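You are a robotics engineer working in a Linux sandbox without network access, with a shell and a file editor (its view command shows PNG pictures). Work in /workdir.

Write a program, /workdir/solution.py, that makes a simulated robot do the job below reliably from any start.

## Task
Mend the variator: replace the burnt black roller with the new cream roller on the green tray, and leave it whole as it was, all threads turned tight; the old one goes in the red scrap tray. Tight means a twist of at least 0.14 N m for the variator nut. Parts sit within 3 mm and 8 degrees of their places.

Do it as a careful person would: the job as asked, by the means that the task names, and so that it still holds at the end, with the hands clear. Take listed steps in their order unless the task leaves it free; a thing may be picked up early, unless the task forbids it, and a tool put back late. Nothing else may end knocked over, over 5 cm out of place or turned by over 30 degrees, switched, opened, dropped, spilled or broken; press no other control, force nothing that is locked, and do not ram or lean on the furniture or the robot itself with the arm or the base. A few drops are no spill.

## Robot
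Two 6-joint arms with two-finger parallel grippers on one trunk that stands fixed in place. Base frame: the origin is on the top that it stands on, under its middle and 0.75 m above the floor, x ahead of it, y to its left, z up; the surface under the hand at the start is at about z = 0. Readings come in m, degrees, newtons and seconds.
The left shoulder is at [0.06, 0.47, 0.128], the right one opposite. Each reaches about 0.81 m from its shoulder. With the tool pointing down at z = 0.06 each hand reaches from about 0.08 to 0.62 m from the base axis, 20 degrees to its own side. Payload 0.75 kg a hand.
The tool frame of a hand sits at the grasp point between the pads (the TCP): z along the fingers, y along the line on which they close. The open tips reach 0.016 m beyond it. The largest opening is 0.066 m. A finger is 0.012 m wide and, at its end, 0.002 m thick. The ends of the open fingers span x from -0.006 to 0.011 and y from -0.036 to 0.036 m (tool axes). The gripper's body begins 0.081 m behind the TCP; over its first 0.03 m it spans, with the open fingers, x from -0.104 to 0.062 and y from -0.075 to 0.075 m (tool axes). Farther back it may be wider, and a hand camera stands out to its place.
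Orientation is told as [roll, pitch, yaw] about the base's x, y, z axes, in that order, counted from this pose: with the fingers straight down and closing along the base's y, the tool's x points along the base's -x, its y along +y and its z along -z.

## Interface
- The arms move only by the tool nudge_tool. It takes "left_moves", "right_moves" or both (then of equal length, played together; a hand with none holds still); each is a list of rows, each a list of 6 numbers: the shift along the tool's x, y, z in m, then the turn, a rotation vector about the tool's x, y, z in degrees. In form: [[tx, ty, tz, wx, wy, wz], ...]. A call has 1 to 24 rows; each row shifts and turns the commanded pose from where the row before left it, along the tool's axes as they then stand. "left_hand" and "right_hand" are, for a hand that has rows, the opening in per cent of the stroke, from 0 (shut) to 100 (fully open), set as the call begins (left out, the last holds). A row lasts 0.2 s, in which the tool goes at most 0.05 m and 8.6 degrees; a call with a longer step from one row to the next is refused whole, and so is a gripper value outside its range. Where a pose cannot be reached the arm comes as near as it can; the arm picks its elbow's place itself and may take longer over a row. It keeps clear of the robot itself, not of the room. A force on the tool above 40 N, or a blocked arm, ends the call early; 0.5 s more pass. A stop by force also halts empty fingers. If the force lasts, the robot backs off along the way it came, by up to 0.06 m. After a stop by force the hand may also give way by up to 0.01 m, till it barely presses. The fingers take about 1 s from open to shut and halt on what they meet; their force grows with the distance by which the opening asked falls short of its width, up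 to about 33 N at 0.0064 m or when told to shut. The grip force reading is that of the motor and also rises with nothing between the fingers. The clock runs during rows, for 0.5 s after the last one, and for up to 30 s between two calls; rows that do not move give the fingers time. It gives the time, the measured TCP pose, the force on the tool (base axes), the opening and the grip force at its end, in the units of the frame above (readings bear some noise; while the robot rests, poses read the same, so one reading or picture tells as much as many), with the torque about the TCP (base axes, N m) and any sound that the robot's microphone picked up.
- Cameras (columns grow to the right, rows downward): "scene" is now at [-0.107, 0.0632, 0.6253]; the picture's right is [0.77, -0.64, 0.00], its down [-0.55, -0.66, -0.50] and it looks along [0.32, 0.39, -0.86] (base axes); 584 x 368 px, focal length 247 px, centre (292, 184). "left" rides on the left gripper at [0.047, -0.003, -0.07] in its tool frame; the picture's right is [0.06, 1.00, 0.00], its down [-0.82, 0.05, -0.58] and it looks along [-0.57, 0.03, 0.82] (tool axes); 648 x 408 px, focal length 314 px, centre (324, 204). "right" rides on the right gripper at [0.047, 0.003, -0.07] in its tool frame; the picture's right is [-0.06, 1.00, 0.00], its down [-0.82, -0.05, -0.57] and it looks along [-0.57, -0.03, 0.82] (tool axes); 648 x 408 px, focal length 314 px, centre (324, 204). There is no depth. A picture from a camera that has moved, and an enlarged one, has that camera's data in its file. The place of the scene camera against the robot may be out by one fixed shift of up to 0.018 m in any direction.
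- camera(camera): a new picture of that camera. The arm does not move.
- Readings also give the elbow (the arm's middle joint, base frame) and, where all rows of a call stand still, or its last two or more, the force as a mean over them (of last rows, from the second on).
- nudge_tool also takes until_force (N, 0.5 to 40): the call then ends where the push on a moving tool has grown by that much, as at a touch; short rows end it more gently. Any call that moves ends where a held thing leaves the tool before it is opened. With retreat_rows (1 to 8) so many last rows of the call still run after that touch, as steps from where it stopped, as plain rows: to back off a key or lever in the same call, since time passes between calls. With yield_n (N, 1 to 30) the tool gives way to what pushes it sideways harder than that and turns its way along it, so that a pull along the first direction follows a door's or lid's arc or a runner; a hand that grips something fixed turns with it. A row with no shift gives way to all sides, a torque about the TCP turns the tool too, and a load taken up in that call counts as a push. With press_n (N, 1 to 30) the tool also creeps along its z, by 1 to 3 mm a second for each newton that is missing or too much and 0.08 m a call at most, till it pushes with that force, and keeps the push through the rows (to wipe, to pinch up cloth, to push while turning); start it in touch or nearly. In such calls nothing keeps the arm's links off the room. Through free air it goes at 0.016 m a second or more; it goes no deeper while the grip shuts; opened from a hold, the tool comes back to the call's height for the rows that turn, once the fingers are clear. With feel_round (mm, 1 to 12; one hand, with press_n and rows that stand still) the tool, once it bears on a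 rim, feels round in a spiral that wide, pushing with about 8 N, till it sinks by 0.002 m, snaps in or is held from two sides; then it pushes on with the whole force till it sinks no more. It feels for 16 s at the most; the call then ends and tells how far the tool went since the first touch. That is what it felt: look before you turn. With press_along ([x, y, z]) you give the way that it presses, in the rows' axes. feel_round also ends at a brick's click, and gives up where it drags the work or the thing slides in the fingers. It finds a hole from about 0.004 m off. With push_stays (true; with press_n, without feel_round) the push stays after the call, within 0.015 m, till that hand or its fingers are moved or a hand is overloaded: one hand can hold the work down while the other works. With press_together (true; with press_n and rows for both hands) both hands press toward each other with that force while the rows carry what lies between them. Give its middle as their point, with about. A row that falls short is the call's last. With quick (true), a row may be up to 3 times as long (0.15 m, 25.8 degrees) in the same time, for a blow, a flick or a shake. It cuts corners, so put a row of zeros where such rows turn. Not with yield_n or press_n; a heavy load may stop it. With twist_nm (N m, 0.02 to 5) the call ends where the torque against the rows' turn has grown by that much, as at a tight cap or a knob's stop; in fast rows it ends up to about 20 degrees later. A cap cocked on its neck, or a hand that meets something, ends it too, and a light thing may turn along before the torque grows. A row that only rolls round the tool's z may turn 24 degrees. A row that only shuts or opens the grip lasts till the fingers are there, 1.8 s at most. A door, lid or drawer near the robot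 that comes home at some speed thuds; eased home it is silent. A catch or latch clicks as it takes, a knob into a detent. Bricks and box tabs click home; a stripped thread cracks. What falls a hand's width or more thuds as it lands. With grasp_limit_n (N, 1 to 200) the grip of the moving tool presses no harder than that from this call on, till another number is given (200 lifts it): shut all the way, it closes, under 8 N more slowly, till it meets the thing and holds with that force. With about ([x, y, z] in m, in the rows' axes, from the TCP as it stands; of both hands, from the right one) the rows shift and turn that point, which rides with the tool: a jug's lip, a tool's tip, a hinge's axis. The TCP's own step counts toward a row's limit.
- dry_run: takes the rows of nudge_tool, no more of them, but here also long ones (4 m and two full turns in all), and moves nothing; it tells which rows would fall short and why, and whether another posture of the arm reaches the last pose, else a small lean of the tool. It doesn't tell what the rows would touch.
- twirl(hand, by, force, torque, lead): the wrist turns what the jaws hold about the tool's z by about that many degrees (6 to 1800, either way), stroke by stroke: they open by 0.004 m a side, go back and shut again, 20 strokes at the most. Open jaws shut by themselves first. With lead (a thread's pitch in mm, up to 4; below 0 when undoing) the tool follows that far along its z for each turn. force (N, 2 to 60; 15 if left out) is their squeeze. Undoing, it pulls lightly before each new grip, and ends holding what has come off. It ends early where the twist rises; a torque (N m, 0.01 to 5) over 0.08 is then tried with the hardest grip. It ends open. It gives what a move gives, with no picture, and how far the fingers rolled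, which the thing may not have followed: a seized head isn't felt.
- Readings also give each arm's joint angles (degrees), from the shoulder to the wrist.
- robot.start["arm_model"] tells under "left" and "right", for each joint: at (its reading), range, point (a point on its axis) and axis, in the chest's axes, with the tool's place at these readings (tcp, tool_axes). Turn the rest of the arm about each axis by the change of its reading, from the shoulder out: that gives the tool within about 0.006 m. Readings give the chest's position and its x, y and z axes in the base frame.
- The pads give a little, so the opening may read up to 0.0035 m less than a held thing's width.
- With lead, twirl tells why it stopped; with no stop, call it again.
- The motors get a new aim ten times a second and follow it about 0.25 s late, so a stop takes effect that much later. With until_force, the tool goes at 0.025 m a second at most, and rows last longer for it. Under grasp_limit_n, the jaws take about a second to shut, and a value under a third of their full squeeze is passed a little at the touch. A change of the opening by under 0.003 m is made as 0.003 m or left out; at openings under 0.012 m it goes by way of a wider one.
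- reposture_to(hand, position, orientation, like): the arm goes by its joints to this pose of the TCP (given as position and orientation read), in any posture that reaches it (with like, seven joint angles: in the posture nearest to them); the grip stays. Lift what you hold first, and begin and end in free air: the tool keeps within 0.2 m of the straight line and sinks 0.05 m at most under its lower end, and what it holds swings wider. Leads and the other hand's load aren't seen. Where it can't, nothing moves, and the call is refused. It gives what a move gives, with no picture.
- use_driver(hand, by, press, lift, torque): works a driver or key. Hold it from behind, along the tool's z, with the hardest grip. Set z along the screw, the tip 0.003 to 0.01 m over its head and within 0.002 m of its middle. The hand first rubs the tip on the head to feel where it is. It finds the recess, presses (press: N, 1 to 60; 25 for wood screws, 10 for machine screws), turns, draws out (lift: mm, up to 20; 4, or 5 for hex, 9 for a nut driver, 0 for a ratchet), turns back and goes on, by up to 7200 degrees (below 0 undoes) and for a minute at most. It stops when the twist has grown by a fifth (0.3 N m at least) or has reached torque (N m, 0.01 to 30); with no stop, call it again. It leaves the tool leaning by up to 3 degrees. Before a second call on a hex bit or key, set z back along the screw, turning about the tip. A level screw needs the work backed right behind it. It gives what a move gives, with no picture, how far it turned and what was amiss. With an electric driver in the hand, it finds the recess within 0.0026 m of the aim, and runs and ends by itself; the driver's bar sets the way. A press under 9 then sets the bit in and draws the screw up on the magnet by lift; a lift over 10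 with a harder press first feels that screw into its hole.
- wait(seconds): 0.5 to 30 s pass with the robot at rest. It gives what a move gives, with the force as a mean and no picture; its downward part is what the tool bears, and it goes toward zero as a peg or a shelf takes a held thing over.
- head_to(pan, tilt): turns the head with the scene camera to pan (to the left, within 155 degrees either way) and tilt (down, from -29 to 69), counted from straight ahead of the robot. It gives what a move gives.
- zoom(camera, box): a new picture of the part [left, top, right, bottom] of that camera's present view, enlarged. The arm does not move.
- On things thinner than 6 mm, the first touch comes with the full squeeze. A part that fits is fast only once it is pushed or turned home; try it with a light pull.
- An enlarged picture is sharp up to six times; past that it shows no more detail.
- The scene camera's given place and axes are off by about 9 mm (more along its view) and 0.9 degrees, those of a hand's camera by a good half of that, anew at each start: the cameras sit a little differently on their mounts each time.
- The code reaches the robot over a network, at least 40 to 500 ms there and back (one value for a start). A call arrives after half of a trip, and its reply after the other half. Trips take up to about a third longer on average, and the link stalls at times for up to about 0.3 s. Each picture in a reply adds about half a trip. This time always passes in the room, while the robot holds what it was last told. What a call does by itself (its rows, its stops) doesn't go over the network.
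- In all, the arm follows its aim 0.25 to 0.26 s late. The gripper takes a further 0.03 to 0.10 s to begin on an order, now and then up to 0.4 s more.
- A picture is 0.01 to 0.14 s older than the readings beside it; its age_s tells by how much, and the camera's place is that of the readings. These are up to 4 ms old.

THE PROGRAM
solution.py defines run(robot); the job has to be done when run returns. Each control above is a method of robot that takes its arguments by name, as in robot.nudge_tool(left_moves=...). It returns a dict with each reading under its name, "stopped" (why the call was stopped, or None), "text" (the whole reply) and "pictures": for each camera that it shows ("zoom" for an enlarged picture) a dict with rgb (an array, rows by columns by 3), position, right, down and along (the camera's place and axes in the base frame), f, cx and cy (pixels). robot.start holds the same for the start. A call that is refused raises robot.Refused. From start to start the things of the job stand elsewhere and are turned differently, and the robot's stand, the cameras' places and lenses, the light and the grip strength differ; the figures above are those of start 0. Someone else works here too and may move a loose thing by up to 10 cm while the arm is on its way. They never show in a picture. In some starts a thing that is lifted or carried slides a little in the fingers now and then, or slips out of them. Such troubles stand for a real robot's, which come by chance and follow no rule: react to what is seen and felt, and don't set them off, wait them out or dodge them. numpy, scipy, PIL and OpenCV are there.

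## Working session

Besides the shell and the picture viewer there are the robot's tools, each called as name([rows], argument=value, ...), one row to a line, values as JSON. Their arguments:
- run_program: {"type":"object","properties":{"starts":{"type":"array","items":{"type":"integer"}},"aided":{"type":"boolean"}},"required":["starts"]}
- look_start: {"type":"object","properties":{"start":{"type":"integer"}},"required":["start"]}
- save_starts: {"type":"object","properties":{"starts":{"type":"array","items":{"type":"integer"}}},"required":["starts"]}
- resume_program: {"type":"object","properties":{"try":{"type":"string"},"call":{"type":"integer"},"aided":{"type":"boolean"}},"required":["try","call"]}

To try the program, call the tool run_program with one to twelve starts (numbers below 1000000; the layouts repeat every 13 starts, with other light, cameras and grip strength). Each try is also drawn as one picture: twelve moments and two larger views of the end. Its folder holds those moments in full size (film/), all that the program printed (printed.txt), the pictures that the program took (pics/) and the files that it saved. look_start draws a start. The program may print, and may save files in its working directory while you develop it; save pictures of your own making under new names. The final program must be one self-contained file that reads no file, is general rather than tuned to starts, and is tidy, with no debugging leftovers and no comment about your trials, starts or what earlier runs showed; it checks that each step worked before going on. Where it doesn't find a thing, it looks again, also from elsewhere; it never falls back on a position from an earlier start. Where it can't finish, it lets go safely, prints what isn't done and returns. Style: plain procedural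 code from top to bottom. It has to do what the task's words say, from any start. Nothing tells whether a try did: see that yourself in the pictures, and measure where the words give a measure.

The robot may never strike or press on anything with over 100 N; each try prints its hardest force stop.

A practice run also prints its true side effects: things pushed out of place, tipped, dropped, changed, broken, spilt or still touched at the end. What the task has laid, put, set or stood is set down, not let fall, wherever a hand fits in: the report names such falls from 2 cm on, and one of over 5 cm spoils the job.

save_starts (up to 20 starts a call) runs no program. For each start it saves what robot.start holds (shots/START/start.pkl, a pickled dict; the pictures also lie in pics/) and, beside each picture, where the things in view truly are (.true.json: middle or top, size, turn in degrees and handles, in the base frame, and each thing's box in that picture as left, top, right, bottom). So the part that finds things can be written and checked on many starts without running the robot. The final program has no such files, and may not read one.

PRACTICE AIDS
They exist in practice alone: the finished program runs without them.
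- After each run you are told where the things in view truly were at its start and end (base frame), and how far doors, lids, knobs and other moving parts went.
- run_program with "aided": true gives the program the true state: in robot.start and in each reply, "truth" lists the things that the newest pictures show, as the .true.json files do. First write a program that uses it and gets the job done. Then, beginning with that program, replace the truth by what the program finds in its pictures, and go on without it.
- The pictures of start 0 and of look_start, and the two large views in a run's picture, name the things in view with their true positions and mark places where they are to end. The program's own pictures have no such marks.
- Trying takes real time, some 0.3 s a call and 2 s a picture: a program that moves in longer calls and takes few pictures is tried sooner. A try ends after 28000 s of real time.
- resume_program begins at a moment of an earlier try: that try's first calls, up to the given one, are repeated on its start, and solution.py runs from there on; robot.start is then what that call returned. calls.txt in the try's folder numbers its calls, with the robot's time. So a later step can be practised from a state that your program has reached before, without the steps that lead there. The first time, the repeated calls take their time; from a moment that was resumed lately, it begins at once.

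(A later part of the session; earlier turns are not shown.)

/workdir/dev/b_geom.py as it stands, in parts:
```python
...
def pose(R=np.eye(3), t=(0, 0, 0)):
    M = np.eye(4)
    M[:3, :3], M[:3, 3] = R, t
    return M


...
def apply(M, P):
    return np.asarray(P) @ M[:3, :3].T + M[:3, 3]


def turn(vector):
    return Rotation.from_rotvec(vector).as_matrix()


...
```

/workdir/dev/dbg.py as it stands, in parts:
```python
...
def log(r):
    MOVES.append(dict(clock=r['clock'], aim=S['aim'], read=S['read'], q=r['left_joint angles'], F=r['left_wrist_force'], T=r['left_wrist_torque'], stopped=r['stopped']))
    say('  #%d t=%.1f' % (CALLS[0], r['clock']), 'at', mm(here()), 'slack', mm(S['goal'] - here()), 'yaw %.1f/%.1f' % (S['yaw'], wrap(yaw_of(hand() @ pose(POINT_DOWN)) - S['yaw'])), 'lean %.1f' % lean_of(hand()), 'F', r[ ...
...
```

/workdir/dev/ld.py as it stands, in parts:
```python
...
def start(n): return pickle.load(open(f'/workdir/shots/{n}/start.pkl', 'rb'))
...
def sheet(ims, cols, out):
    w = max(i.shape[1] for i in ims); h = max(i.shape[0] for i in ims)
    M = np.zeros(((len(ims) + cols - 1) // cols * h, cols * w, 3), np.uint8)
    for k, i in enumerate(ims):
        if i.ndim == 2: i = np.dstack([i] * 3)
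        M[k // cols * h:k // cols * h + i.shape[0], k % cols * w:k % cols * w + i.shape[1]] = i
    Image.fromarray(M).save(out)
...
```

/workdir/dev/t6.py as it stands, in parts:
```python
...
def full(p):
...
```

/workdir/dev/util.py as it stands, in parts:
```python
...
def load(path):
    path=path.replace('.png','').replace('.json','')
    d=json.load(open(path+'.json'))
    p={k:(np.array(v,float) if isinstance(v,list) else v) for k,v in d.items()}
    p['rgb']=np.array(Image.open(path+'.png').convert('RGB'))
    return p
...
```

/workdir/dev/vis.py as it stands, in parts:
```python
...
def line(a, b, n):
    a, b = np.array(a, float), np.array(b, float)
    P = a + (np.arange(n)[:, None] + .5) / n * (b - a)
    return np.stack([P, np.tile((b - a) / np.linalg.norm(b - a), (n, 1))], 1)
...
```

```bash
cd /workdir; for s in 1 2 3 4 5 6 9 10 11 12; do echo -n "$s: "; grep -E "^(FOOT|FELT|TROUBLE)" runs/021_start$s/log.txt | sed 's/TROUBLE.*/T/' | tr '\n' ' '; echo; done; dev/L 021_start1 230 'MARK put on the ramp' TROUBLE | tail -22
```

```text
1: FOOT 8.8 FELT -0.5 FOOT 14.3 FELT 11.1 T FOOT 0.3 FOOT 1.3 FOOT -0.5 
2: FOOT 9.6 FELT 9.3 FOOT -0.5 FOOT 0.1 FOOT 8.0 FELT 3.4 T FOOT 1.0 FOOT 0.7 
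3: FOOT -0.7 FOOT 0.1 FOOT 7.1 FELT 0.4 FOOT 0.5 
4: FOOT -0.4 FOOT -0.2 FOOT 7.0 FELT 0.9 FOOT -0.6 
5: FOOT -0.3 FOOT -0.3 FOOT 6.0 FELT 0.4 FOOT 0.7 
6: FOOT -0.5 FOOT 15.8 FELT 8.7 T FOOT 11.6 FELT -0.9 FOOT 0.6 T T T 
9: FOOT -0.5 FOOT 16.4 FELT 12.0 T FOOT -0.2 FOOT 7.2 FELT 1.4 FOOT 4.9 FELT 0.1 
10: FOOT -0.6 FOOT -0.1 FOOT 7.8 FELT 3.5 T FOOT 6.0 FELT 0.8 FOOT -0.2 
11: FOOT 9.8 FELT -0.5 T T 
12: FOOT -0.2 FOOT 14.6 FELT 12.1 T FOOT 16.0 FELT 9.6 T FOOT -0.3 FOOT 7.1 FELT 1.2 FOOT 0.6 
PIC 45 #249
FIT plate [303.9,313.4,99.8] off [0.0,-0.1,-0.2] y-22.8 l1.0 q 0.75
IN HAND plate [1.8,0.0,21.9] -> [1.9,0.0,21.9] l1.3
TRUTH pulley [305.0,311.0,45.0] -85.0 0; cream roller [337.0,296.0,40.0] -25.0 89; cream roller [302.0,346.0,40.0] 95.0 89; cream roller [274.0,290.0,40.0] -143.0 90; ramp plate [304.0,311.0,107.0] -86.0 1; nut [183.0,295.0,7.0] -
#250 t=299.3 at [306.1,312.0,105.8] sl [0.9,0.2,1.5] y-32.0/-0.2 l0.4 F [0.1,-0.7,0.2] Tz 0.0 w 0.0272 33.0
#251 t=300.2 at [306.3,312.1,99.7] sl [0.9,0.3,1.2] y-32.0/-0.2 l0.4 F [-0.2,-0.3,-0.1] Tz 0.01 w 0.0272 33.0
#252 t=301.0 at [305.7,312.6,96.1] sl [1.5,-0.1,1.6] y-32.0/-0.2 l0.4 F [0.1,-0.7,-1.2] Tz 0.01 w 0.0272 33.7
#253 t=301.8 at [305.6,312.5,95.5] sl [2.1,-0.3,2.9] y-32.0/-0.2 l0.5 F [-0.4,-0.5,-0.9] Tz 0.03 w 0.0272 33.4
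#254 t=302.6 at [305.9,312.9,95.5] sl [2.4,-0.9,4.0] y-32.0/-0.2 l0.5 F [-1.4,1.0,-1.9] Tz 0.0 w 0.0272 32.8
#255 t=303.3 at [305.9,312.9,95.4] sl [2.7,-1.4,5.2] y-32.0/-0.2 l0.5 F [-1.7,1.3,-2.7] Tz 0.03 w 0.0272 33.0
#256 t=304.1 at [305.1,313.5,95.6] sl [3.9,-2.5,6.3] y-32.0/-0.2 l0.9 F [-2.1,1.4,-2.1] Tz 0.01 w 0.0272 32.6
#257 t=304.9 at [306.3,312.7,96.7] sl [3.7,-2.7,6.2] y-32.0/-0.2 l0.8 F [-2.2,1.8,-2.3] Tz 0.05 w 0.0272 32.5
#258 t=306.4 at [308.3,311.0,87.2] sl [1.7,-1.0,15.7] y-32.0/-0.3 l0.7 F [1.1,-0.9,-4.5] Tz 0.01 w 0.027 32.2 stopped in row 4 UF
AFRESH
#259 t=307.2 at [308.0,311.2,86.2] sl [0.3,-0.2,1.0] y-32.3/-0.0 l0.4 F [2.1,-0.9,7.5] Tz -0.02 w 0.027 32.8
FOOT 14.3
TRUTH pulley [305.0,311.0,45.0] -85.0 0; cream roller [337.0,296.0,40.0] -25.0 89; cream roller [302.0,346.0,40.0] 95.0 89; cream roller [274.0,290.0,40.0] -151.0 90; ramp plate [306.0,310.0,72.0] -90.0 13; nut [183.0,295.0,7.0] -
#260 t=324.0 at [307.6,311.6,83.7] sl [0.7,-0.6,3.5] y-32.3/-1.6 l0.9 F [-3.3,-5.0,1.4] Tz 0.02 w 0.027 32.9 the left tool went since the first touch: [-0.0005,0.0009,-0.0025]
AFRESH
FELT 11.1
TRUTH pulley [305.0,311.0,45.0] -85.0 0; cream roller [337.0,296.0,40.0] -25.0 89; cream roller [302.0,346.0,40.0] 95.0 89; cream roller [274.0,290.0,40.0] -137.0 90; ramp plate [305.0,311.0,69.0] -92.0 8; nut [183.0,295.0,7.0] -2
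TROUBLE put on the ramp plate the plate does not go down to its seat
```

```bash
cd /workdir && cat dev/kin.py | head -50; for s in 3 4 10; do dev/L 021_start$s 150 'MARK put on the collar' FELT | grep -v -E "^(TRUTH|PIC)" | tail -16; echo; done
```

```text
from off import *
J6 = [0, 1, 3, 4, 5, 6]
class Kin:
    def __init__(s, m):
        s.at = np.array(m['at'])[J6]; s.pt = np.array(m['point'])[J6] + (-0.0002, -0.0001, 0.128); s.ax = np.array(m['axis'])[J6]
        s.ax /= np.linalg.norm(s.ax, axis=1, keepdims=True)
        s.T0 = pose(Rotation.from_matrix(np.array(m['tool_axes']).T).as_matrix(), np.array(m['tcp']) + (-0.0002, -0.0001, 0.128))
    def fk(s, q):
        M = np.eye(4); pts = []; axs = []
        for a, p, d in zip(s.ax, s.pt, np.radians(q - s.at)):
            pts.append(apply(M, p)); axs.append(M[:3, :3] @ a)
            R = turn(a * d); M = M @ pose(R, p - R @ p)
        T = M @ s.T0
        return T, np.r_[np.cross(axs, T[:3, 3] - np.array(pts)).T, np.array(axs).T]
    def ik(s, T, q):
        q = np.array(q, float)
        for _ in range(5):
            M, J = s.fk(q)
            q += np.degrees(np.linalg.solve(J, np.r_[T[:3, 3] - M[:3, 3], Rotation.from_matrix(T[:3, :3] @ M[:3, :3].T).as_rotvec()]))
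        return q
def joints(run, model=None):
    k = Kin(pickle.load(open(f'/workdir/runs/{model or run}/model.pkl', 'rb'))['left'])
    Mv = pickle.load(open(f'/workdir/runs/{run}/moves.pkl', 'rb'))
    q0 = np.array([np.array(m['q'])[J6] for m in Mv])
    return np.array([k.ik(m['aim'], q) for m, q in zip(Mv, q0)]), np.array([k.ik(m['read'], q) for m, q in zip(Mv, q0)]), q0, Mv
if __name__ == '__main__':
    ims = []
    for run in ('013_start0', '013_start1'):
        c, q, q0, Mv = joints(run)
        print(np.abs(q - q0).max(0).round(2), (q - q0).std(0).round(3))
        for j in range(6):
            im = np.full((200, 740, 3), 255, np.uint8)
            for v in (-1, -.5, 0, .5, 1): cv2.line(im, (0, int(100 - v * 70)), (740, int(100 - v * 70)), (200, 200, 200))
            dq = np.r_[0, np.diff(q[:, j])]
            s = c[:, j] - q[:, j]
            for i in range(1, len(s)):
                col = (220, 0, 0) if dq[i] > 0.06 else (0, 0, 220) if dq[i] < -0.06 else (0, 160, 0)
                cv2.line(im, (6 * i - 6, int(100 - s[i - 1] * 70)), (6 * i, int(100 - s[i] * 70)), (150, 150, 150))
                cv2.circle(im, (6 * i, int(100 - s[i] * 70)), 3, col, -1)
            ims.append(im)
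    sheet([ims[j + 6 * r] for j in range(6) for r in range(2)], 2, '../pics/m.png')
FIT closed [158.2,280.4,0.2] off [0.7,0.6,0.2] y15.6 l0.1 q 0.72
#279 t=394.5 at [159.0,277.6,103.8] sl [1.8,0.9,-0.6] y-63.3/-0.4 l0.7 F [0.4,-1.1,1.3] Tz 0.04 w 0.0238 31.5
#280 t=395.7 at [159.3,278.3,97.1] sl [2.1,0.3,-0.9] y-63.3/-0.4 l0.7 F [-0.4,0.3,1.5] Tz -0.01 w 0.0238 31.8
#281 t=396.8 at [160.1,277.7,94.8] sl [1.5,0.5,-0.1] y-63.3/-0.4 l0.7 F [-0.8,-0.6,0.8] Tz 0.02 w 0.0238 32.3
#282 t=397.8 at [159.9,278.3,92.0] sl [1.4,-0.0,0.2] y-63.3/-0.4 l0.7 F [0.2,-0.5,1.6] Tz 0.02 w 0.0238 32.3
#283 t=398.8 at [159.8,278.5,91.6] sl [1.3,-0.6,1.5] y-63.3/-0.4 l0.6 F [-0.4,0.4,1.2] Tz 0.0 w 0.0238 32.2
#284 t=399.8 at [159.7,278.6,91.6] sl [1.3,-1.3,2.8] y-63.3/-0.4 l0.6 F [0.0,0.3,-0.6] Tz -0.02 w 0.0238 32.6
#285 t=400.8 at [159.1,279.2,91.6] sl [1.9,-2.6,4.1] y-63.3/-0.4 l0.6 F [0.0,2.2,-1.4] Tz 0.0 w 0.0238 32.9
#286 t=401.8 at [159.1,278.8,92.3] sl [2.4,-3.3,4.8] y-63.3/-0.4 l0.6 F [-1.1,1.4,-0.2] Tz 0.03 w 0.0238 32.9
#287 t=402.9 at [159.5,278.4,93.0] sl [2.4,-3.7,4.8] y-63.3/-0.4 l0.6 F [-1.2,2.4,-1.5] Tz 0.0 w 0.0238 31.8
#288 t=404.1 at [160.9,275.8,90.7] sl [1.0,-1.1,0.3] y-63.3/-0.4 l0.6 F [-0.2,0.1,0.8] Tz -0.02 w 0.0238 32.1
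#289 t=405.1 at [161.2,275.6,89.3] sl [0.7,-0.9,-1.3] y-63.3/-0.4 l0.7 F [0.0,3.6,6.9] Tz -0.02 w 0.0238 31.8
FOOT 7.1
#290 t=419.2 at [159.5,278.8,82.7] sl [2.4,-4.1,5.3] y-63.3/-0.9 l1.6 F [-0.3,1.3,2.7] Tz -0.07 w 0.0236 32.1 the left tool went since the first touch
AFRESH
FELT 0.4

IN HAND collar [2.2,0.4,19.2] -> [3.0,0.1,18.4] l0.9
#279 t=320.7 at [282.2,458.3,129.2] sl [1.4,0.0,5.8] y-3.0/-0.0 l1.1 F [0.6,-0.7,-2.4] Tz 0.02 w 0.0237 33.0
#280 t=322.3 at [248.8,341.0,133.3] sl [1.9,-4.6,1.7] y-36.0/0.3 l0.7 F [-2.4,1.3,-1.2] Tz -0.01 w 0.0237 32.9
#281 t=323.2 at [254.7,335.7,122.9] sl [-1.6,-1.1,-3.5] y-36.0/-0.1 l0.6 F [0.8,-0.4,2.6] Tz -0.01 w 0.0237 32.9
FIT collar [252.4,337.4,104.4] off [0.0,-0.1,-0.1] y25.7 l0.7 q 0.58
IN HAND collar [3.0,0.1,18.4] -> [3.2,0.1,18.1] l1.1
FIT closed [251.1,336.6,-0.3] off [0.5,0.2,-0.3] y25.7 l0.1 q 0.68
#284 t=325.2 at [253.8,335.2,104.1] sl [-1.7,-1.6,-3.1] y-36.0/-0.3 l0.6 F [0.6,0.4,2.4] Tz 0.01 w 0.0237 32.9
#285 t=326.1 at [253.9,334.5,96.8] sl [-2.1,-1.5,-3.0] y-36.0/-0.3 l0.6 F [0.9,-0.2,1.7] Tz -0.04 w 0.0237 33.5
#286 t=326.9 at [253.4,334.6,94.3] sl [-2.0,-1.6,-3.5] y-36.0/-0.3 l0.6 F [1.0,0.2,2.0] Tz 0.01 w 0.0237 33.5
#287 t=327.7 at [253.5,334.0,91.9] sl [-2.1,-1.1,-3.3] y-36.0/-0.3 l0.6 F [1.0,-0.5,2.1] Tz -0.01 w 0.0237 33.1
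#288 t=328.4 at [253.9,334.0,89.1] sl [-2.5,-1.1,-3.5] y-36.0/-0.3 l0.6 F [-0.4,-0.1,6.0] Tz 0.02 w 0.0237 32.9
FOOT 7.0
#289 t=333.4 at [253.1,335.4,83.1] sl [-1.7,-2.5,2.5] y-36.0/-0.4 l0.6 F [-0.4,-0.1,1.3] Tz -0.01 w 0.0237 33.0 the left tool went since the first tou
AFRESH
FELT 0.9

FIT closed [181.7,318.8,-0.1] off [-0.1,0.2,-0.1] y-14.1 l0.1 q 0.74
#281 t=319.0 at [185.5,316.9,104.6] sl [-4.0,-2.0,-2.0] y-51.4/-0.2 l0.5 F [0.4,0.4,1.8] Tz 0.0 w 0.0233 33.1
#282 t=320.0 at [184.2,315.9,96.8] sl [-3.9,-1.8,-1.4] y-51.4/-0.2 l0.5 F [-0.2,0.4,1.7] Tz -0.04 w 0.0233 33.1
#283 t=320.7 at [183.6,315.5,94.4] sl [-3.6,-1.4,-2.0] y-51.4/-0.3 l0.5 F [0.3,0.6,1.3] Tz 0.01 w 0.0233 33.1
#284 t=321.5 at [182.8,316.4,92.6] sl [-2.5,-2.0,-1.7] y-51.4/-0.3 l0.5 F [0.0,-0.4,1.6] Tz 0.01 w 0.0233 33.1
#285 t=322.2 at [182.9,316.6,92.3] sl [-1.8,-2.6,-0.6] y-51.4/-0.2 l0.5 F [-0.8,0.5,1.1] Tz -0.02 w 0.0233 32.2
#286 t=323.0 at [183.1,316.6,91.9] sl [-1.2,-3.1,0.9] y-51.4/-0.2 l0.5 F [-0.8,0.3,0.9] Tz 0.03 w 0.0233 32.4
#287 t=323.8 at [183.0,317.0,91.7] sl [-0.4,-4.1,2.6] y-51.4/-0.2 l0.6 F [-0.8,1.4,-1.4] Tz 0.04 w 0.0233 32.8
#288 t=324.5 at [184.5,315.6,94.0] sl [-1.2,-3.5,2.0] y-51.4/-0.2 l0.5 F [-1.9,1.7,-1.0] Tz -0.03 w 0.0233 33.5
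#289 t=325.3 at [184.6,315.5,94.1] sl [-1.8,-3.2,2.6] y-51.4/-0.2 l0.5 F [-1.1,1.5,-1.8] Tz 0.0 w 0.0233 33.3
#290 t=326.3 at [185.7,314.5,92.1] sl [-2.9,-2.2,-1.5] y-51.4/-0.2 l0.5 F [-1.1,1.1,1.7] Tz -0.03 w 0.0233 32.6
#291 t=327.0 at [185.6,314.6,90.5] sl [-2.8,-2.3,-2.9] y-51.4/-0.2 l0.5 F [-2.8,3.6,9.5] Tz 0.04 w 0.0233 32.8
FOOT 7.8
#292 t=339.6 at [184.6,315.5,86.4] sl [-1.8,-3.2,1.2] y-51.4/-0.6 l0.7 F [-1.4,1.3,3.7] Tz -0.02 w 0.0233 32.8 the left tool went since the first touc
AFRESH
FELT 3.5
```

```bash
cd /workdir/dev && cat > kin2.py <<'EOF'
exec(open('ld.py').read())
J6 = [0, 1, 3, 4, 5, 6]
class Kin:
    def __init__(s, m):
        s.at = np.array(m['at'])[J6]; s.pt = np.array(m['point'])[J6] + (-0.0002, -0.0001, 0.128); s.ax = np.array(m['axis'])[J6]
        s.ax /= np.linalg.norm(s.ax, axis=1, keepdims=True)
        s.T0 = pose(Rotation.from_matrix(np.array(m['tool_axes']).T).as_matrix(), np.array(m['tcp']) + (-0.0002, -0.0001, 0.128))
    def fk(s, q):
        M = np.eye(4); pts = []; axs = []
        for a, p, d in zip(s.ax, s.pt, np.radians(q - s.at)):
            pts.append(apply(M, p)); axs.append(M[:3, :3] @ a)
            R = turn(a * d); M = M @ pose(R, p - R @ p)
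        T = M @ s.T0
        return T, np.r_[np.cross(axs, T[:3, 3] - np.array(pts)).T, np.array(axs).T]
    def ik(s, T, q):
        q = np.array(q, float)
        for _ in range(5):
            M, J = s.fk(q)
            q += np.degrees(np.linalg.solve(J, np.r_[T[:3, 3] - M[:3, 3], Rotation.from_matrix(T[:3, :3] @ M[:3, :3].T).as_rotvec()]))
        return q
def joints(run):
    k = Kin(start(int(run.split('start')[1]))['arm_model']['left'])
    Mv = pickle.load(open(f'/workdir/runs/{run}/moves.pkl', 'rb'))
    q0 = np.array([np.array(m['q'])[J6] for m in Mv])
    return np.array([k.ik(m['aim'], q) for m, q in zip(Mv, q0)]), np.array([k.ik(m['read'], q) for m, q in zip(Mv, q0)]), q0, Mv
if __name__ == '__main__':
    ims = []
    for run in sys.argv[1:]:
        c, q, q0, Mv = joints(run)
        print(np.abs(q - q0).max(0).round(2), (q - q0).std(0).round(3))
        for j in range(5):
            im = np.full((170, 1500, 3), 255, np.uint8)
            for v in (-1, -.5, 0, .5, 1): cv2.line(im, (0, int(85 - v * 70)), (1500, int(85 - v * 70)), (200, 200, 200))
            dq = np.r_[0, np.diff(q[:, j])]
            s = c[:, j] - q[:, j]
            for i in range(91, min(len(s), 340)):
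                col = (220, 0, 0) if dq[i] > 0.08 else (0, 0, 220) if dq[i] < -0.08 else (0, 160, 0)
                x = 6 * (i - 90)
                cv2.line(im, (x - 6, int(85 - s[i - 1] * 70)), (x, int(85 - s[i] * 70)), (150, 150, 150))
                cv2.circle(im, (x, int(85 - s[i] * 70)), 3 if abs(Mv[i]['F'][2]) < 5 else 1, col, -1)
            ims.append(im)
    sheet(ims, 1, '/tmp/v.png')
EOF
python kin2.py 021_start3; python - <<'EOF'
exec(open('/workdir/dev/ld.py').read())
print(start(3)['arm_model']['left'])
EOF
```

```text
[0.23 0.13 0.13 0.11 0.14 0.23] [0.05  0.043 0.044 0.041 0.047 0.066]
{'at': [35.54, -14.04, 0.0, 80.97, -0.01, 113.86, 35.41], 'range': [[-175.0, 175.0], [-104.0, 70.0], [0.0, 0.0], [2.0, 178.0], [-175.0, 175.0], [-105.0, 126.0], [-175.0, 175.0]], 'point': [[0.06, 0.47, -0.048], [0.06, 0.47, 0.0], [0.06, 0.47, 0.0], [0.0478, 0.4787, 0.3055], [0.1975, 0.3718, 0.3839], [0.2724, 0.3183, 0.4231], [0.2712, 0.3191, 0.3184]], 'axis': [[0.0, 0.0, -1.0], [0.5813, 0.8137, 0.0], [0.0, 0.0, 0.0], [0.5813, 0.8137, 0.0], [-0.7486, 0.5348, -0.3919], [0.5812, 0.8138, 0.0001], [0.0112, -0.0081, 0.9999]], 'slides': [False, False, False, False, False, False, False], 'tcp': [0.2702, 0.3199, 0.2234], 'tool_axes': [[-0.9999, 0.0014, 0.0104], [0.0014, 1.0, 0.0081], [-0.0104, 0.0081, -0.9999]]}
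```

View /tmp/v.png

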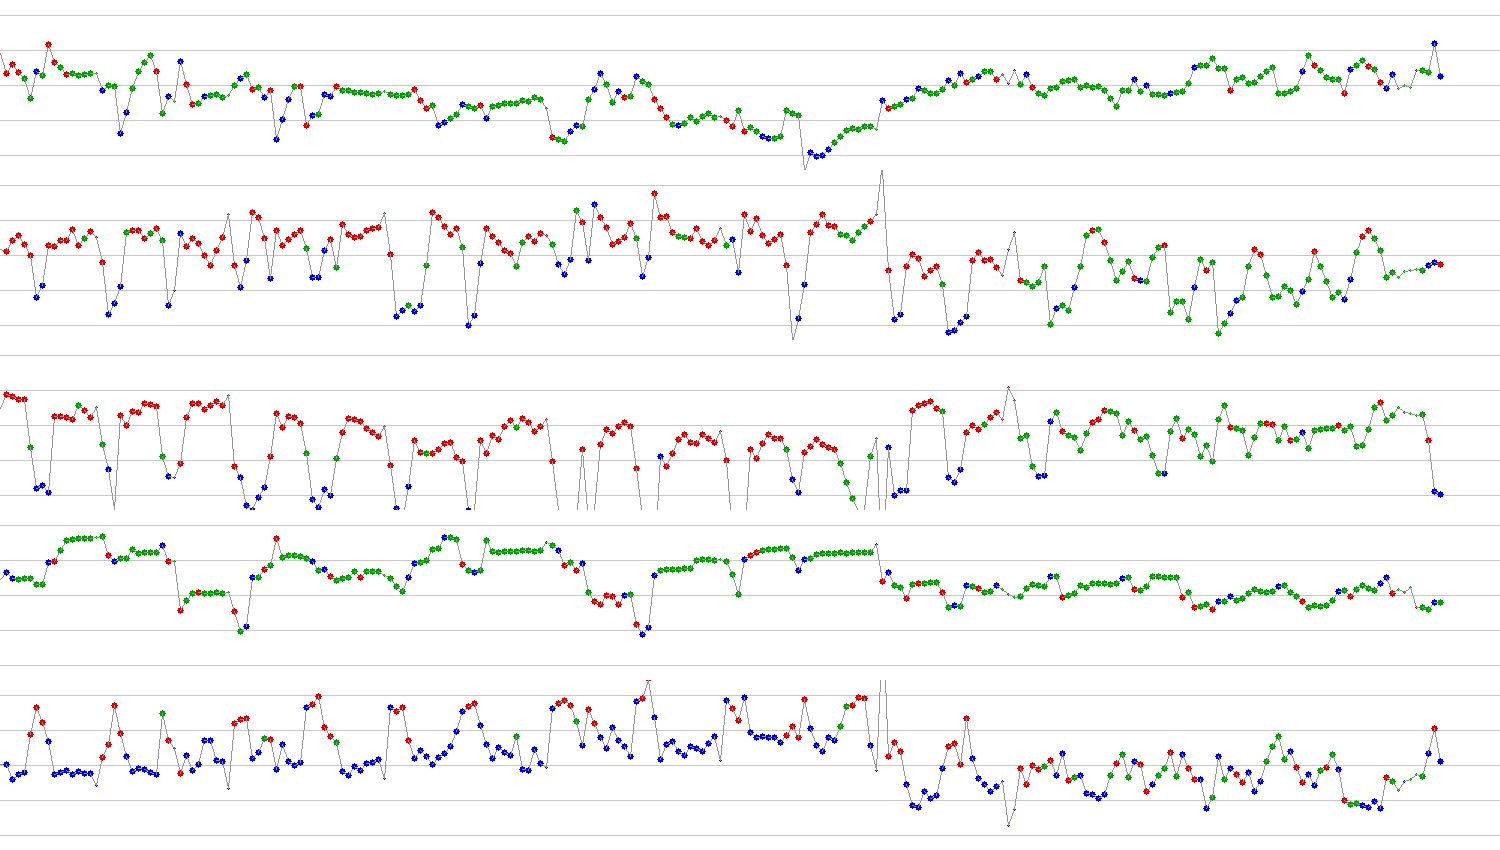

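```bash
cd /workdir && cat > dev/stand.py <<'EOF'
import re,sys
for run in sys.argv[1:]:
    last=None; out=[]; call=0; mark=''
    for l in open(f'/workdir/runs/{run}/log.txt'):
        if l.startswith('MARK'): mark=' '.join(l.split()[1:-1]).replace(' the','')
        m=re.match(r'\s+#(\d+)',l)
        if m: call=m[1]
        m=re.search(r'TRUTH pulley \[(.*?), (.*?), .*?\] (\S+)',l)
        if m:
            p=[float(v) for v in m.groups()]
            if last and p!=last: out.append('%s#%s(%d,%d,%d°)'%(mark+':' if mark else '',call,*[a-b for a,b in zip(p,last)])); mark=''
            last=p
    print(run,' '.join(out))
EOF
python dev/stand.py 021_start{2,4,5,10,12}; dev/L 021_start4 140 'MARK screw on' | grep -v -E "^(TRUTH|PIC|FIT)" | sed -n '18,62p'
```

```text
021_start2 screw on nut:#416(-1,0,-1°) #426(-1,-1,-1°) #458(-2,0,-2°)
021_start4 take off nut:#62(-1,2,2°) screw on nut:#332(-1,0,-2°) #343(-1,0,0°) #351(-1,0,-2°) #365(-2,-1,-1°) #375(-1,0,-2°) #387(-2,0,-1°)
021_start5 take off nut:#71(0,2,2°) screw on nut:#328(-1,0,-1°) #365(-2,0,-2°) #376(-3,1,-3°)
021_start10 take off nut:#34(1,3,3°) screw on nut:#387(-1,1,-2°) #412(-1,0,0°) #421(-1,1,-2°) #431(-2,1,-2°) #443(-1,0,-1°)
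021_start12 screw on nut:#451(-2,0,-1°) #463(0,0,-1°) #473(-1,0,-1°) #493(-2,0,-1°)
#313 t=358.3 at [250.7,337.5,112.8] sl [0.1,-0.4,0.2] y125.0/-0.2 l0.3 F [-0.1,0.2,2.1] Tz 0.03 w 0.021 32.6
#314 t=359.1 at [250.2,338.0,112.1] sl [0.0,-0.8,1.6] y125.0/-0.2 l0.3 F [0.8,-1.1,0.6] Tz 0.03 w 0.021 33.5
#315 t=359.9 at [249.9,338.1,111.2] sl [0.3,-0.9,0.3] y125.0/-0.2 l0.3 F [0.3,-0.5,1.7] Tz -0.05 w 0.021 32.8
#316 t=360.6 at [249.8,338.6,108.9] sl [0.4,-1.4,0.1] y125.0/-0.3 l0.3 F [-0.4,-0.7,1.6] Tz 0.01 w 0.021 32.9
#317 t=361.4 at [250.2,338.6,107.0] sl [0.0,-1.4,-0.5] y125.0/-0.3 l0.2 F [0.5,-0.8,1.6] Tz -0.03 w 0.021 33.2
#318 t=362.1 at [250.3,338.4,105.9] sl [-0.1,-1.2,-1.9] y125.0/-0.2 l0.2 F [-1.3,2.1,12.1] Tz -0.04 w 0.021 32.7
FOOT -0.6
#319 t=362.9 at [250.3,338.4,105.9] sl [0.0,0.0,-3.0] y125.0/-0.3 l0.3 F [-1.7,1.6,13.7] Tz -0.03 w 0.021 32.5
#321 t=372.2 at [250.1,337.6,104.2] sl [0.2,0.8,-2.9] y-202.7/0.2 l0.2 F [-1.8,0.8,7.9] Tz 0.06 w 0.021 32.6
#322 t=373.4 at [249.1,338.6,103.6] sl [1.0,-1.0,1.6] y-202.7/0.1 l0.5 F [0.6,-0.1,-1.2] Tz -0.01 w 0.036 0.0
#323 t=376.9 at [248.2,339.2,103.9] sl [1.9,-1.6,1.3] y97.3/-0.4 l0.7 F [-0.2,-0.4,-0.1] Tz 0.0 w 0.036 0.0
NUT [0.2,-0.4,83.2] 82.6 size 0.990 aside [0.3] y7.8 q 0.84
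#325 t=378.1 at [248.2,339.1,104.1] sl [3.5,-3.1,1.4] y97.8/-0.1 l0.7 F [-2.3,1.2,0.7] Tz -0.01 w 0.036 0.1
#326 t=378.8 at [249.6,338.3,103.8] sl [3.8,-3.8,2.6] y97.8/0.0 l0.7 F [-2.3,1.3,-0.9] Tz -0.01 w 0.036 0.0
#327 t=379.8 at [250.8,337.0,104.7] sl [3.1,-3.4,2.8] y97.8/0.1 l0.6 F [-1.2,2.0,-1.7] Tz 0.02 w 0.036 0.1
#328 t=381.3 at [251.1,337.5,104.8] sl [-0.3,-0.5,3.7] y97.8/0.1 l0.7 F [6.2,-4.5,-2.4] Tz 0.0 w 0.021 32.6
#329 t=382.1 at [251.2,337.4,104.8] sl [-0.4,-0.4,2.3] y97.8/0.1 l0.7 F [6.3,-4.0,1.0] Tz 0.0 w 0.021 33.2
#330 t=385.6 at [249.4,337.1,104.0] sl [1.4,-0.1,3.1] y-202.7/0.7 l0.9 F [4.1,-2.7,-0.4] Tz 0.03 w 0.021 33.0
#331 t=386.8 at [247.9,338.1,105.0] sl [1.5,-1.0,3.0] y-202.7/0.1 l1.1 F [2.6,-1.2,-1.0] Tz 0.03 w 0.036 0.0
#332 t=390.4 at [248.0,338.3,106.4] sl [1.4,-1.2,1.6] y97.3/-0.1 l0.8 F [1.4,-1.4,0.5] Tz 0.0 w 0.036 0.2
NUT [0.2,-0.4,81.7] 81.1 size 0.991 aside [0.3] y8.5 q 0.79
#334 t=391.4 at [248.0,338.3,106.3] sl [2.0,-2.2,1.6] y98.5/0.1 l0.8 F [-1.3,0.6,-1.3] Tz 0.02 w 0.036 0.1
#335 t=392.1 at [248.3,338.1,106.4] sl [2.2,-3.1,-0.6] y98.5/0.3 l0.7 F [-1.0,0.5,1.1] Tz 0.0 w 0.036 0.1
#336 t=392.9 at [248.8,336.5,104.9] sl [2.0,-2.3,-0.6] y98.5/0.3 l0.5 F [-0.6,0.2,1.3] Tz -0.03 w 0.036 0.1
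#337 t=393.6 at [250.2,335.6,103.6] sl [0.5,-1.0,-1.5] y98.5/0.3 l0.3 F [0.9,0.3,1.4] Tz -0.03 w 0.036 0.1
#338 t=394.4 at [248.2,336.8,101.4] sl [1.3,-1.1,-0.8] y98.5/0.3 l0.5 F [0.9,-0.6,2.4] Tz 0.02 w 0.036 0.1
#339 t=395.9 at [249.6,337.0,101.0] sl [-1.4,-0.2,1.4] y98.5/0.4 l0.3 F [6.8,-3.5,0.0] Tz -0.03 w 0.021 33.2
#340 t=396.8 at [249.6,337.0,101.0] sl [-1.4,-0.2,-0.1] y98.5/0.4 l0.3 F [5.6,-3.4,1.2] Tz 0.04 w 0.021 32.4
#341 t=400.4 at [249.0,337.1,100.0] sl [-0.8,-0.3,0.9] y-203.0/0.7 l0.2 F [4.5,-3.5,-2.9] Tz -0.01 w 0.021 32.7
#342 t=401.5 at [247.7,337.6,100.0] sl [1.3,-0.5,1.9] y-203.0/-0.1 l0.5 F [2.4,-1.4,-0.6] Tz -0.03 w 0.036 0.0
#343 t=405.1 at [247.3,338.5,100.1] sl [1.7,-1.4,1.8] y97.0/0.0 l0.8 F [0.8,0.3,-0.5] Tz 0.02 w 0.036 0.1
NUT [0.3,-0.6,80.3] 79.5 size 0.994 aside [0.4] y7.2 q 0.86
#345 t=406.1 at [246.5,339.0,100.0] sl [3.0,-3.1,4.1] y97.2/-0.0 l1.0 F [-1.0,0.9,-2.1] Tz 0.0 w 0.036 0.1
#346 t=406.8 at [247.5,337.8,102.2] sl [3.2,-3.4,3.7] y97.2/-0.0 l0.9 F [-1.6,1.0,-1.2] Tz -0.02 w 0.036 0.1
#347 t=408.4 at [248.9,338.1,103.2] sl [-1.4,-0.3,3.0] y97.2/0.2 l0.7 F [8.6,-4.5,-1.0] Tz 0.0 w 0.021 32.8
#348 t=409.1 at [248.9,338.1,103.2] sl [-1.4,-0.3,1.5] y97.2/0.2 l0.7 F [8.1,-4.1,0.7] Tz 0.01 w 0.021 33.0
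#349 t=413.1 at [246.8,337.1,102.0] sl [0.7,0.7,2.7] y-202.9/0.4 l0.7 F [4.4,-3.7,-0.3] Tz 0.06 w 0.021 32.8
#350 t=414.3 at [245.6,338.1,103.4] sl [1.2,-1.0,2.3] y-202.9/0.3 l0.8 F [2.9,-1.8,-0.4] Tz 0.01 w 0.036 0.1
#351 t=417.8 at [245.4,338.6,103.7] sl [1.4,-1.5,2.0] y97.1/-0.2 l0.8 F [0.2,0.0,-1.2] Tz 0.0 w 0.036 0.1
NUT [0.3,-0.5,78.8] 78.2 size 0.991 aside [0.4] y7.8 q 0.84
#353 t=418.8 at [245.1,338.3,103.6] sl [2.4,-2.6,1.9] y97.8/0.1 l0.8 F [-0.7,1.2,-1.3] Tz 0.02 w 0.036 0.1
#354 t=419.6 at [245.2,338.3,102.7] sl [3.3,-3.7,0.4] y97.8/0.1 l0.9 F [-1.3,1.3,0.8] Tz -0.02 w 0.036 0.2
#355 t=420.4 at [246.8,337.3,100.6] sl [2.6,-3.9,1.0] y97.8/0.2 l0.9 F [-1.0,1.0,-0.2] Tz -0.01 w 0.036 0.0
#356 t=421.1 at [246.7,336.0,100.7] sl [2.4,-2.9,0.1] y97.8/0.2 l0.7 F [-1.0,0.2,0.6] Tz -0.03 w 0.036 0.1
#357 t=421.9 at [247.2,335.4,100.5] sl [1.6,-1.6,-1.2] y97.8/0.2 l0.5 F [-1.3,0.0,1.3] Tz -0.02 w 0.036 0.1
```

```bash
cd /workdir && dev/L 021_start11 200 'MARK put on the ramp' | grep -v -E "^(PIC)" | head -24;  dev/L 021_start6 200 'MARK screw on' | head -12; grep -n "nut \[" runs/021_start6/log.txt | sed 's/.*nut \(\[[^;]*\);.*/\1/' | uniq -c | tail -5
```

```text
MARK put on the ramp plate 234
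#235 t=318.7 at [168.6,296.9,127.9] sl [2.8,-3.6,7.1] y22.4/-0.0 l1.1 F [0.9,-0.2,-1.7] Tz -0.01 w 0.0218 0.1
#236 t=320.2 at [169.6,296.0,131.1] sl [1.8,-2.7,3.9] y-27.8/0.2 l0.9 F [-1.4,1.5,-1.4] Tz 0.02 w 0.0218 0.0
#237 t=321.5 at [196.6,308.1,131.9] sl [4.1,-3.0,3.1] y-49.5/0.3 l1.1 F [-2.0,1.5,-1.8] Tz 0.03 w 0.0399 0.0
#238 t=322.4 at [199.1,305.6,125.6] sl [1.6,-0.5,-0.6] y-49.5/0.0 l0.4 F [0.0,-0.4,1.5] Tz 0.04 w 0.0399 0.0
FIT open [202.8,302.6,0.0] off [2.2,-2.5,0.0] y22.5 l0.4 q 0.83
#240 t=324.0 at [197.4,307.9,127.9] sl [3.3,-2.8,7.1] y-49.5/-0.2 l1.2 F [0.1,-0.3,-2.7] Tz 0.0 w 0.0399 0.0
#241 t=325.7 at [135.8,186.1,130.6] sl [2.4,-6.2,4.4] y-74.9/0.3 l1.0 F [-1.2,3.0,-0.2] Tz 0.01 w 0.0399 0.0
#242 t=327.0 at [137.2,180.7,70.7] sl [1.0,-0.8,-0.6] y-74.9/0.3 l0.2 F [0.5,-0.7,2.0] Tz 0.04 w 0.0399 0.0
FIT plate [138.1,180.0,-0.1] off [-0.1,0.2,-0.1] y-3.2 l0.3 q 0.74
#244 t=329.2 at [138.0,177.8,37.0] sl [1.0,-1.1,-0.0] y-74.9/0.3 l0.2 F [0.0,-0.3,2.6] Tz -0.02 w 0.0399 0.2
FIT plate [138.0,179.9,-0.3] off [-0.1,-0.1,-0.2] y-3.2 l0.2 q 0.72
#246 t=330.7 at [138.8,176.0,26.2] sl [0.9,-0.3,1.1] y-74.9/0.3 l0.2 F [0.7,0.5,1.8] Tz 0.0 w 0.0399 0.1
#247 t=331.6 at [138.6,176.5,23.5] sl [1.2,-0.4,0.7] y-74.9/0.3 l0.2 F [-0.4,-0.1,2.0] Tz 0.02 w 0.0399 0.0
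#248 t=332.5 at [138.7,176.5,20.8] sl [1.3,-0.3,0.7] y-74.9/0.1 l0.2 F [0.2,-0.8,1.3] Tz 0.03 w 0.0399 0.1
#249 t=334.2 at [138.9,176.8,19.9] sl [-0.2,-0.3,2.6] y-74.9/0.1 l0.3 F [1.6,-0.2,2.5] Tz 0.0 w 0.0273 33.1
TRUTH pulley [202.0,304.0,45.0] -102.0 0; cream roller [169.0,293.0,40.0] -160.0 90; ramp plate [139.0,182.0,7.0] -128.0 0; nut [284.0,400.0,7.0] 7.0 0; burnt black roller [345.0,155.0,14.0] -4.0 90;
#250 t=336.0 at [136.9,182.8,34.4] sl [1.8,-6.3,10.7] y-74.9/0.1 l2.0 F [-0.2,0.7,-2.7] Tz 0.02 w 0.0283 0.0
FIT plate [138.7,189.1,7.9] off [2.9,2.4,-6.5] y-7.0 l2.9 q 0.23
IN HAND plate [3.3,-0.1,20.1] -> [5.1,3.0,26.9] l3.3
TRUTH pulley [202.0,304.0,45.0] -102.0 0; cream roller [169.0,293.0,40.0] -160.0 90; ramp plate [137.0,189.0,7.0] -130.0 0; nut [284.0,400.0,7.0] 7.0 0; burnt black roller [345.0,155.0,14.0] -4.0 90;
TROUBLE put on the ramp plate the plate sits badly in the fingers
TRUTH pulley [202.0,304.0,45.0] -102.0 0; cream roller [169.0,293.0,40.0] -160.0 90; ramp plate [137.0,189.0,7.0] -130.0 0; nut [284.0,400.0,7.0] 7.0 0; burnt black roller [345.0,155.0,14.0] -4.0 90;
#254 t=337.5 at [136.8,182.5,35.5] sl [1.9,-6.0,9.6] y-74.9/0.1 l1.9 F [-0.3,-0.5,-2.3] Tz 0.02 w 0.0 26.0 stopped in row 1 (left hand): the held thing left the tool; the commanded pose is now the mea
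MARK screw on the nut 351
#352 t=536.1 at [266.7,291.3,126.7] sl [1.5,-1.9,8.3] y-40.1/-0.1 l1.7 F [0.3,-0.4,-2.3] Tz 0.0 w 0.0357 0.1
#353 t=538.0 at [184.5,204.8,130.1] sl [-1.1,-3.9,4.9] y-66.2/0.3 l0.9 F [-1.1,2.7,-1.5] Tz 0.02 w 0.0357 0.1
#354 t=539.4 at [185.4,200.8,68.0] sl [-2.0,0.1,1.5] y-66.2/0.1 l0.4 F [0.5,-0.6,0.6] Tz 0.07 w 0.0357 0.0
PIC 64 #355
FIT nut [182.4,201.1,-4.4] off [-1.0,0.2,-4.0] y40.0 l0.0 q 0.02
TROUBLE screw on the nut the nut is not where it was
TRUTH pulley [266.0,297.0,45.0] -77.0 0; cream roller [274.0,263.0,40.0] -78.0 90; cream roller [300.0,286.0,40.0] -18.0 90; cream roller [258.0,332.0,40.0] 102.0 90; cream roller [232.0,308.0,40.0] 1
PIC 65 #356
PIC 66 #357
#358 t=542.8 at [185.7,201.6,67.1] sl [-0.3,-0.8,3.4] y-66.2/0.1 l0.4 F [0.6,0.6,0.3] Tz 0.05 w 0.0437 0.1
#359 t=546.5 at [185.7,202.6,130.7] sl [-0.3,-1.8,9.3] y-66.2/0.1 l1.7 F [1.0,0.1,-1.9] Tz -0.02 w 0.0437 0.1
      1 [173.0, 281.0, 7.0] -36.0 0
      1 533:  FIT nut [177.6, 201.5, -4.6] off [-5.8, 0.7, -4.1] yaw 29.4 lean 0.0 q 0.02
      1 [173.0, 281.0, 7.0] -36.0 0
      1 558:  FIT nut [177.7, 201.1, -5.1] off [-5.7, 0.3, -4.6] yaw 18.2 lean 0.1 q 0.02
      1 [173.0, 281.0, 7.0] -36.0 0
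```

```bash
cd /workdir && ls runs/021_start4/film; python -c "
from PIL import Image
im=Image.open('runs/021_start4/film.png'); print(im.size)
w,h=im.size; im.crop((0,int(h*0.58),w,h)).save('/tmp/v.png')"
```

```text
00_0s.png
01_19s.png
02_47s.png
03_69s.png
04_91s.png
05_120s.png
06_159s.png
07_199s.png
08_248s.png
09_307s.png
10_400s.png
11_493s.png
(1280, 1000)
```

View /tmp/v.png

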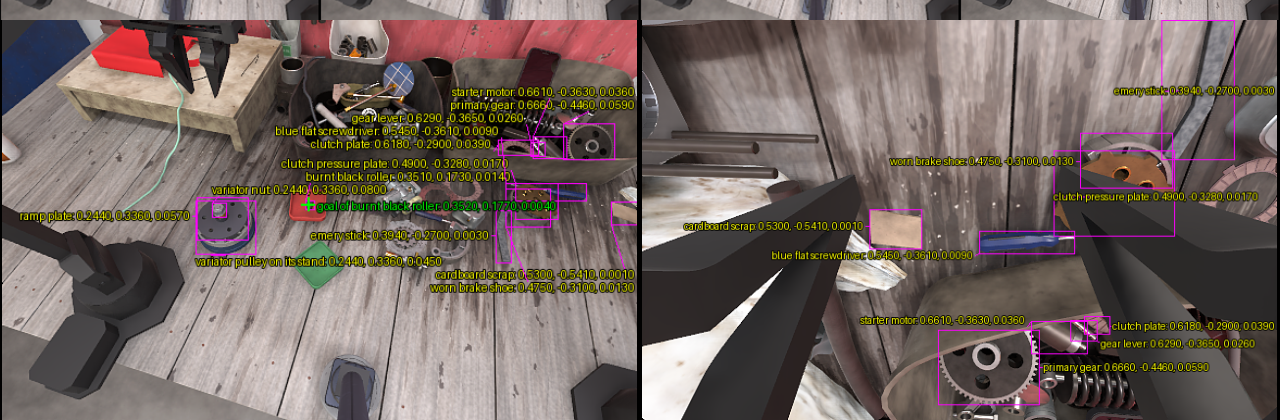

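```bash
cd /workdir/dev && cat > /tmp/t.py <<'EOF'
import sys; sys.argv=['x']
__name__='m'
exec(open('kin2.py').read())
run='021_start4'
c,q,q0,Mv=joints(run)
k=Kin(start(4)['arm_model']['left'])
tau=np.array([-k.fk(qq)[1].T@np.r_[m['F'],m['T']] for qq,m in zip(q,Mv)])
s=c-q
ims=[]
for j in (0,1,2,4):
    im=np.full((330,330,3),255,np.uint8)
    for v in range(-3,4):
        cv2.line(im,(0,165-v*50),(330,165-v*50),(210,210,210)); cv2.line(im,(165+v*50,0),(165+v*50,330),(210,210,210))
    sc=50 if j<3 else 100
    for i in range(250,len(s)):
        col=(220,0,0) if Mv[i]['F'][2]>5 or np.hypot(*Mv[i]['F'][:2])>4.5 else (0,0,220)
        cv2.circle(im,(int(165+s[i,j]*100),int(165-tau[i,j]*sc)),2,col,-1)
    ims.append(im)
sheet(ims,4,'/tmp/v.png')
EOF
python /tmp/t.py
```

```text
(no output)
```

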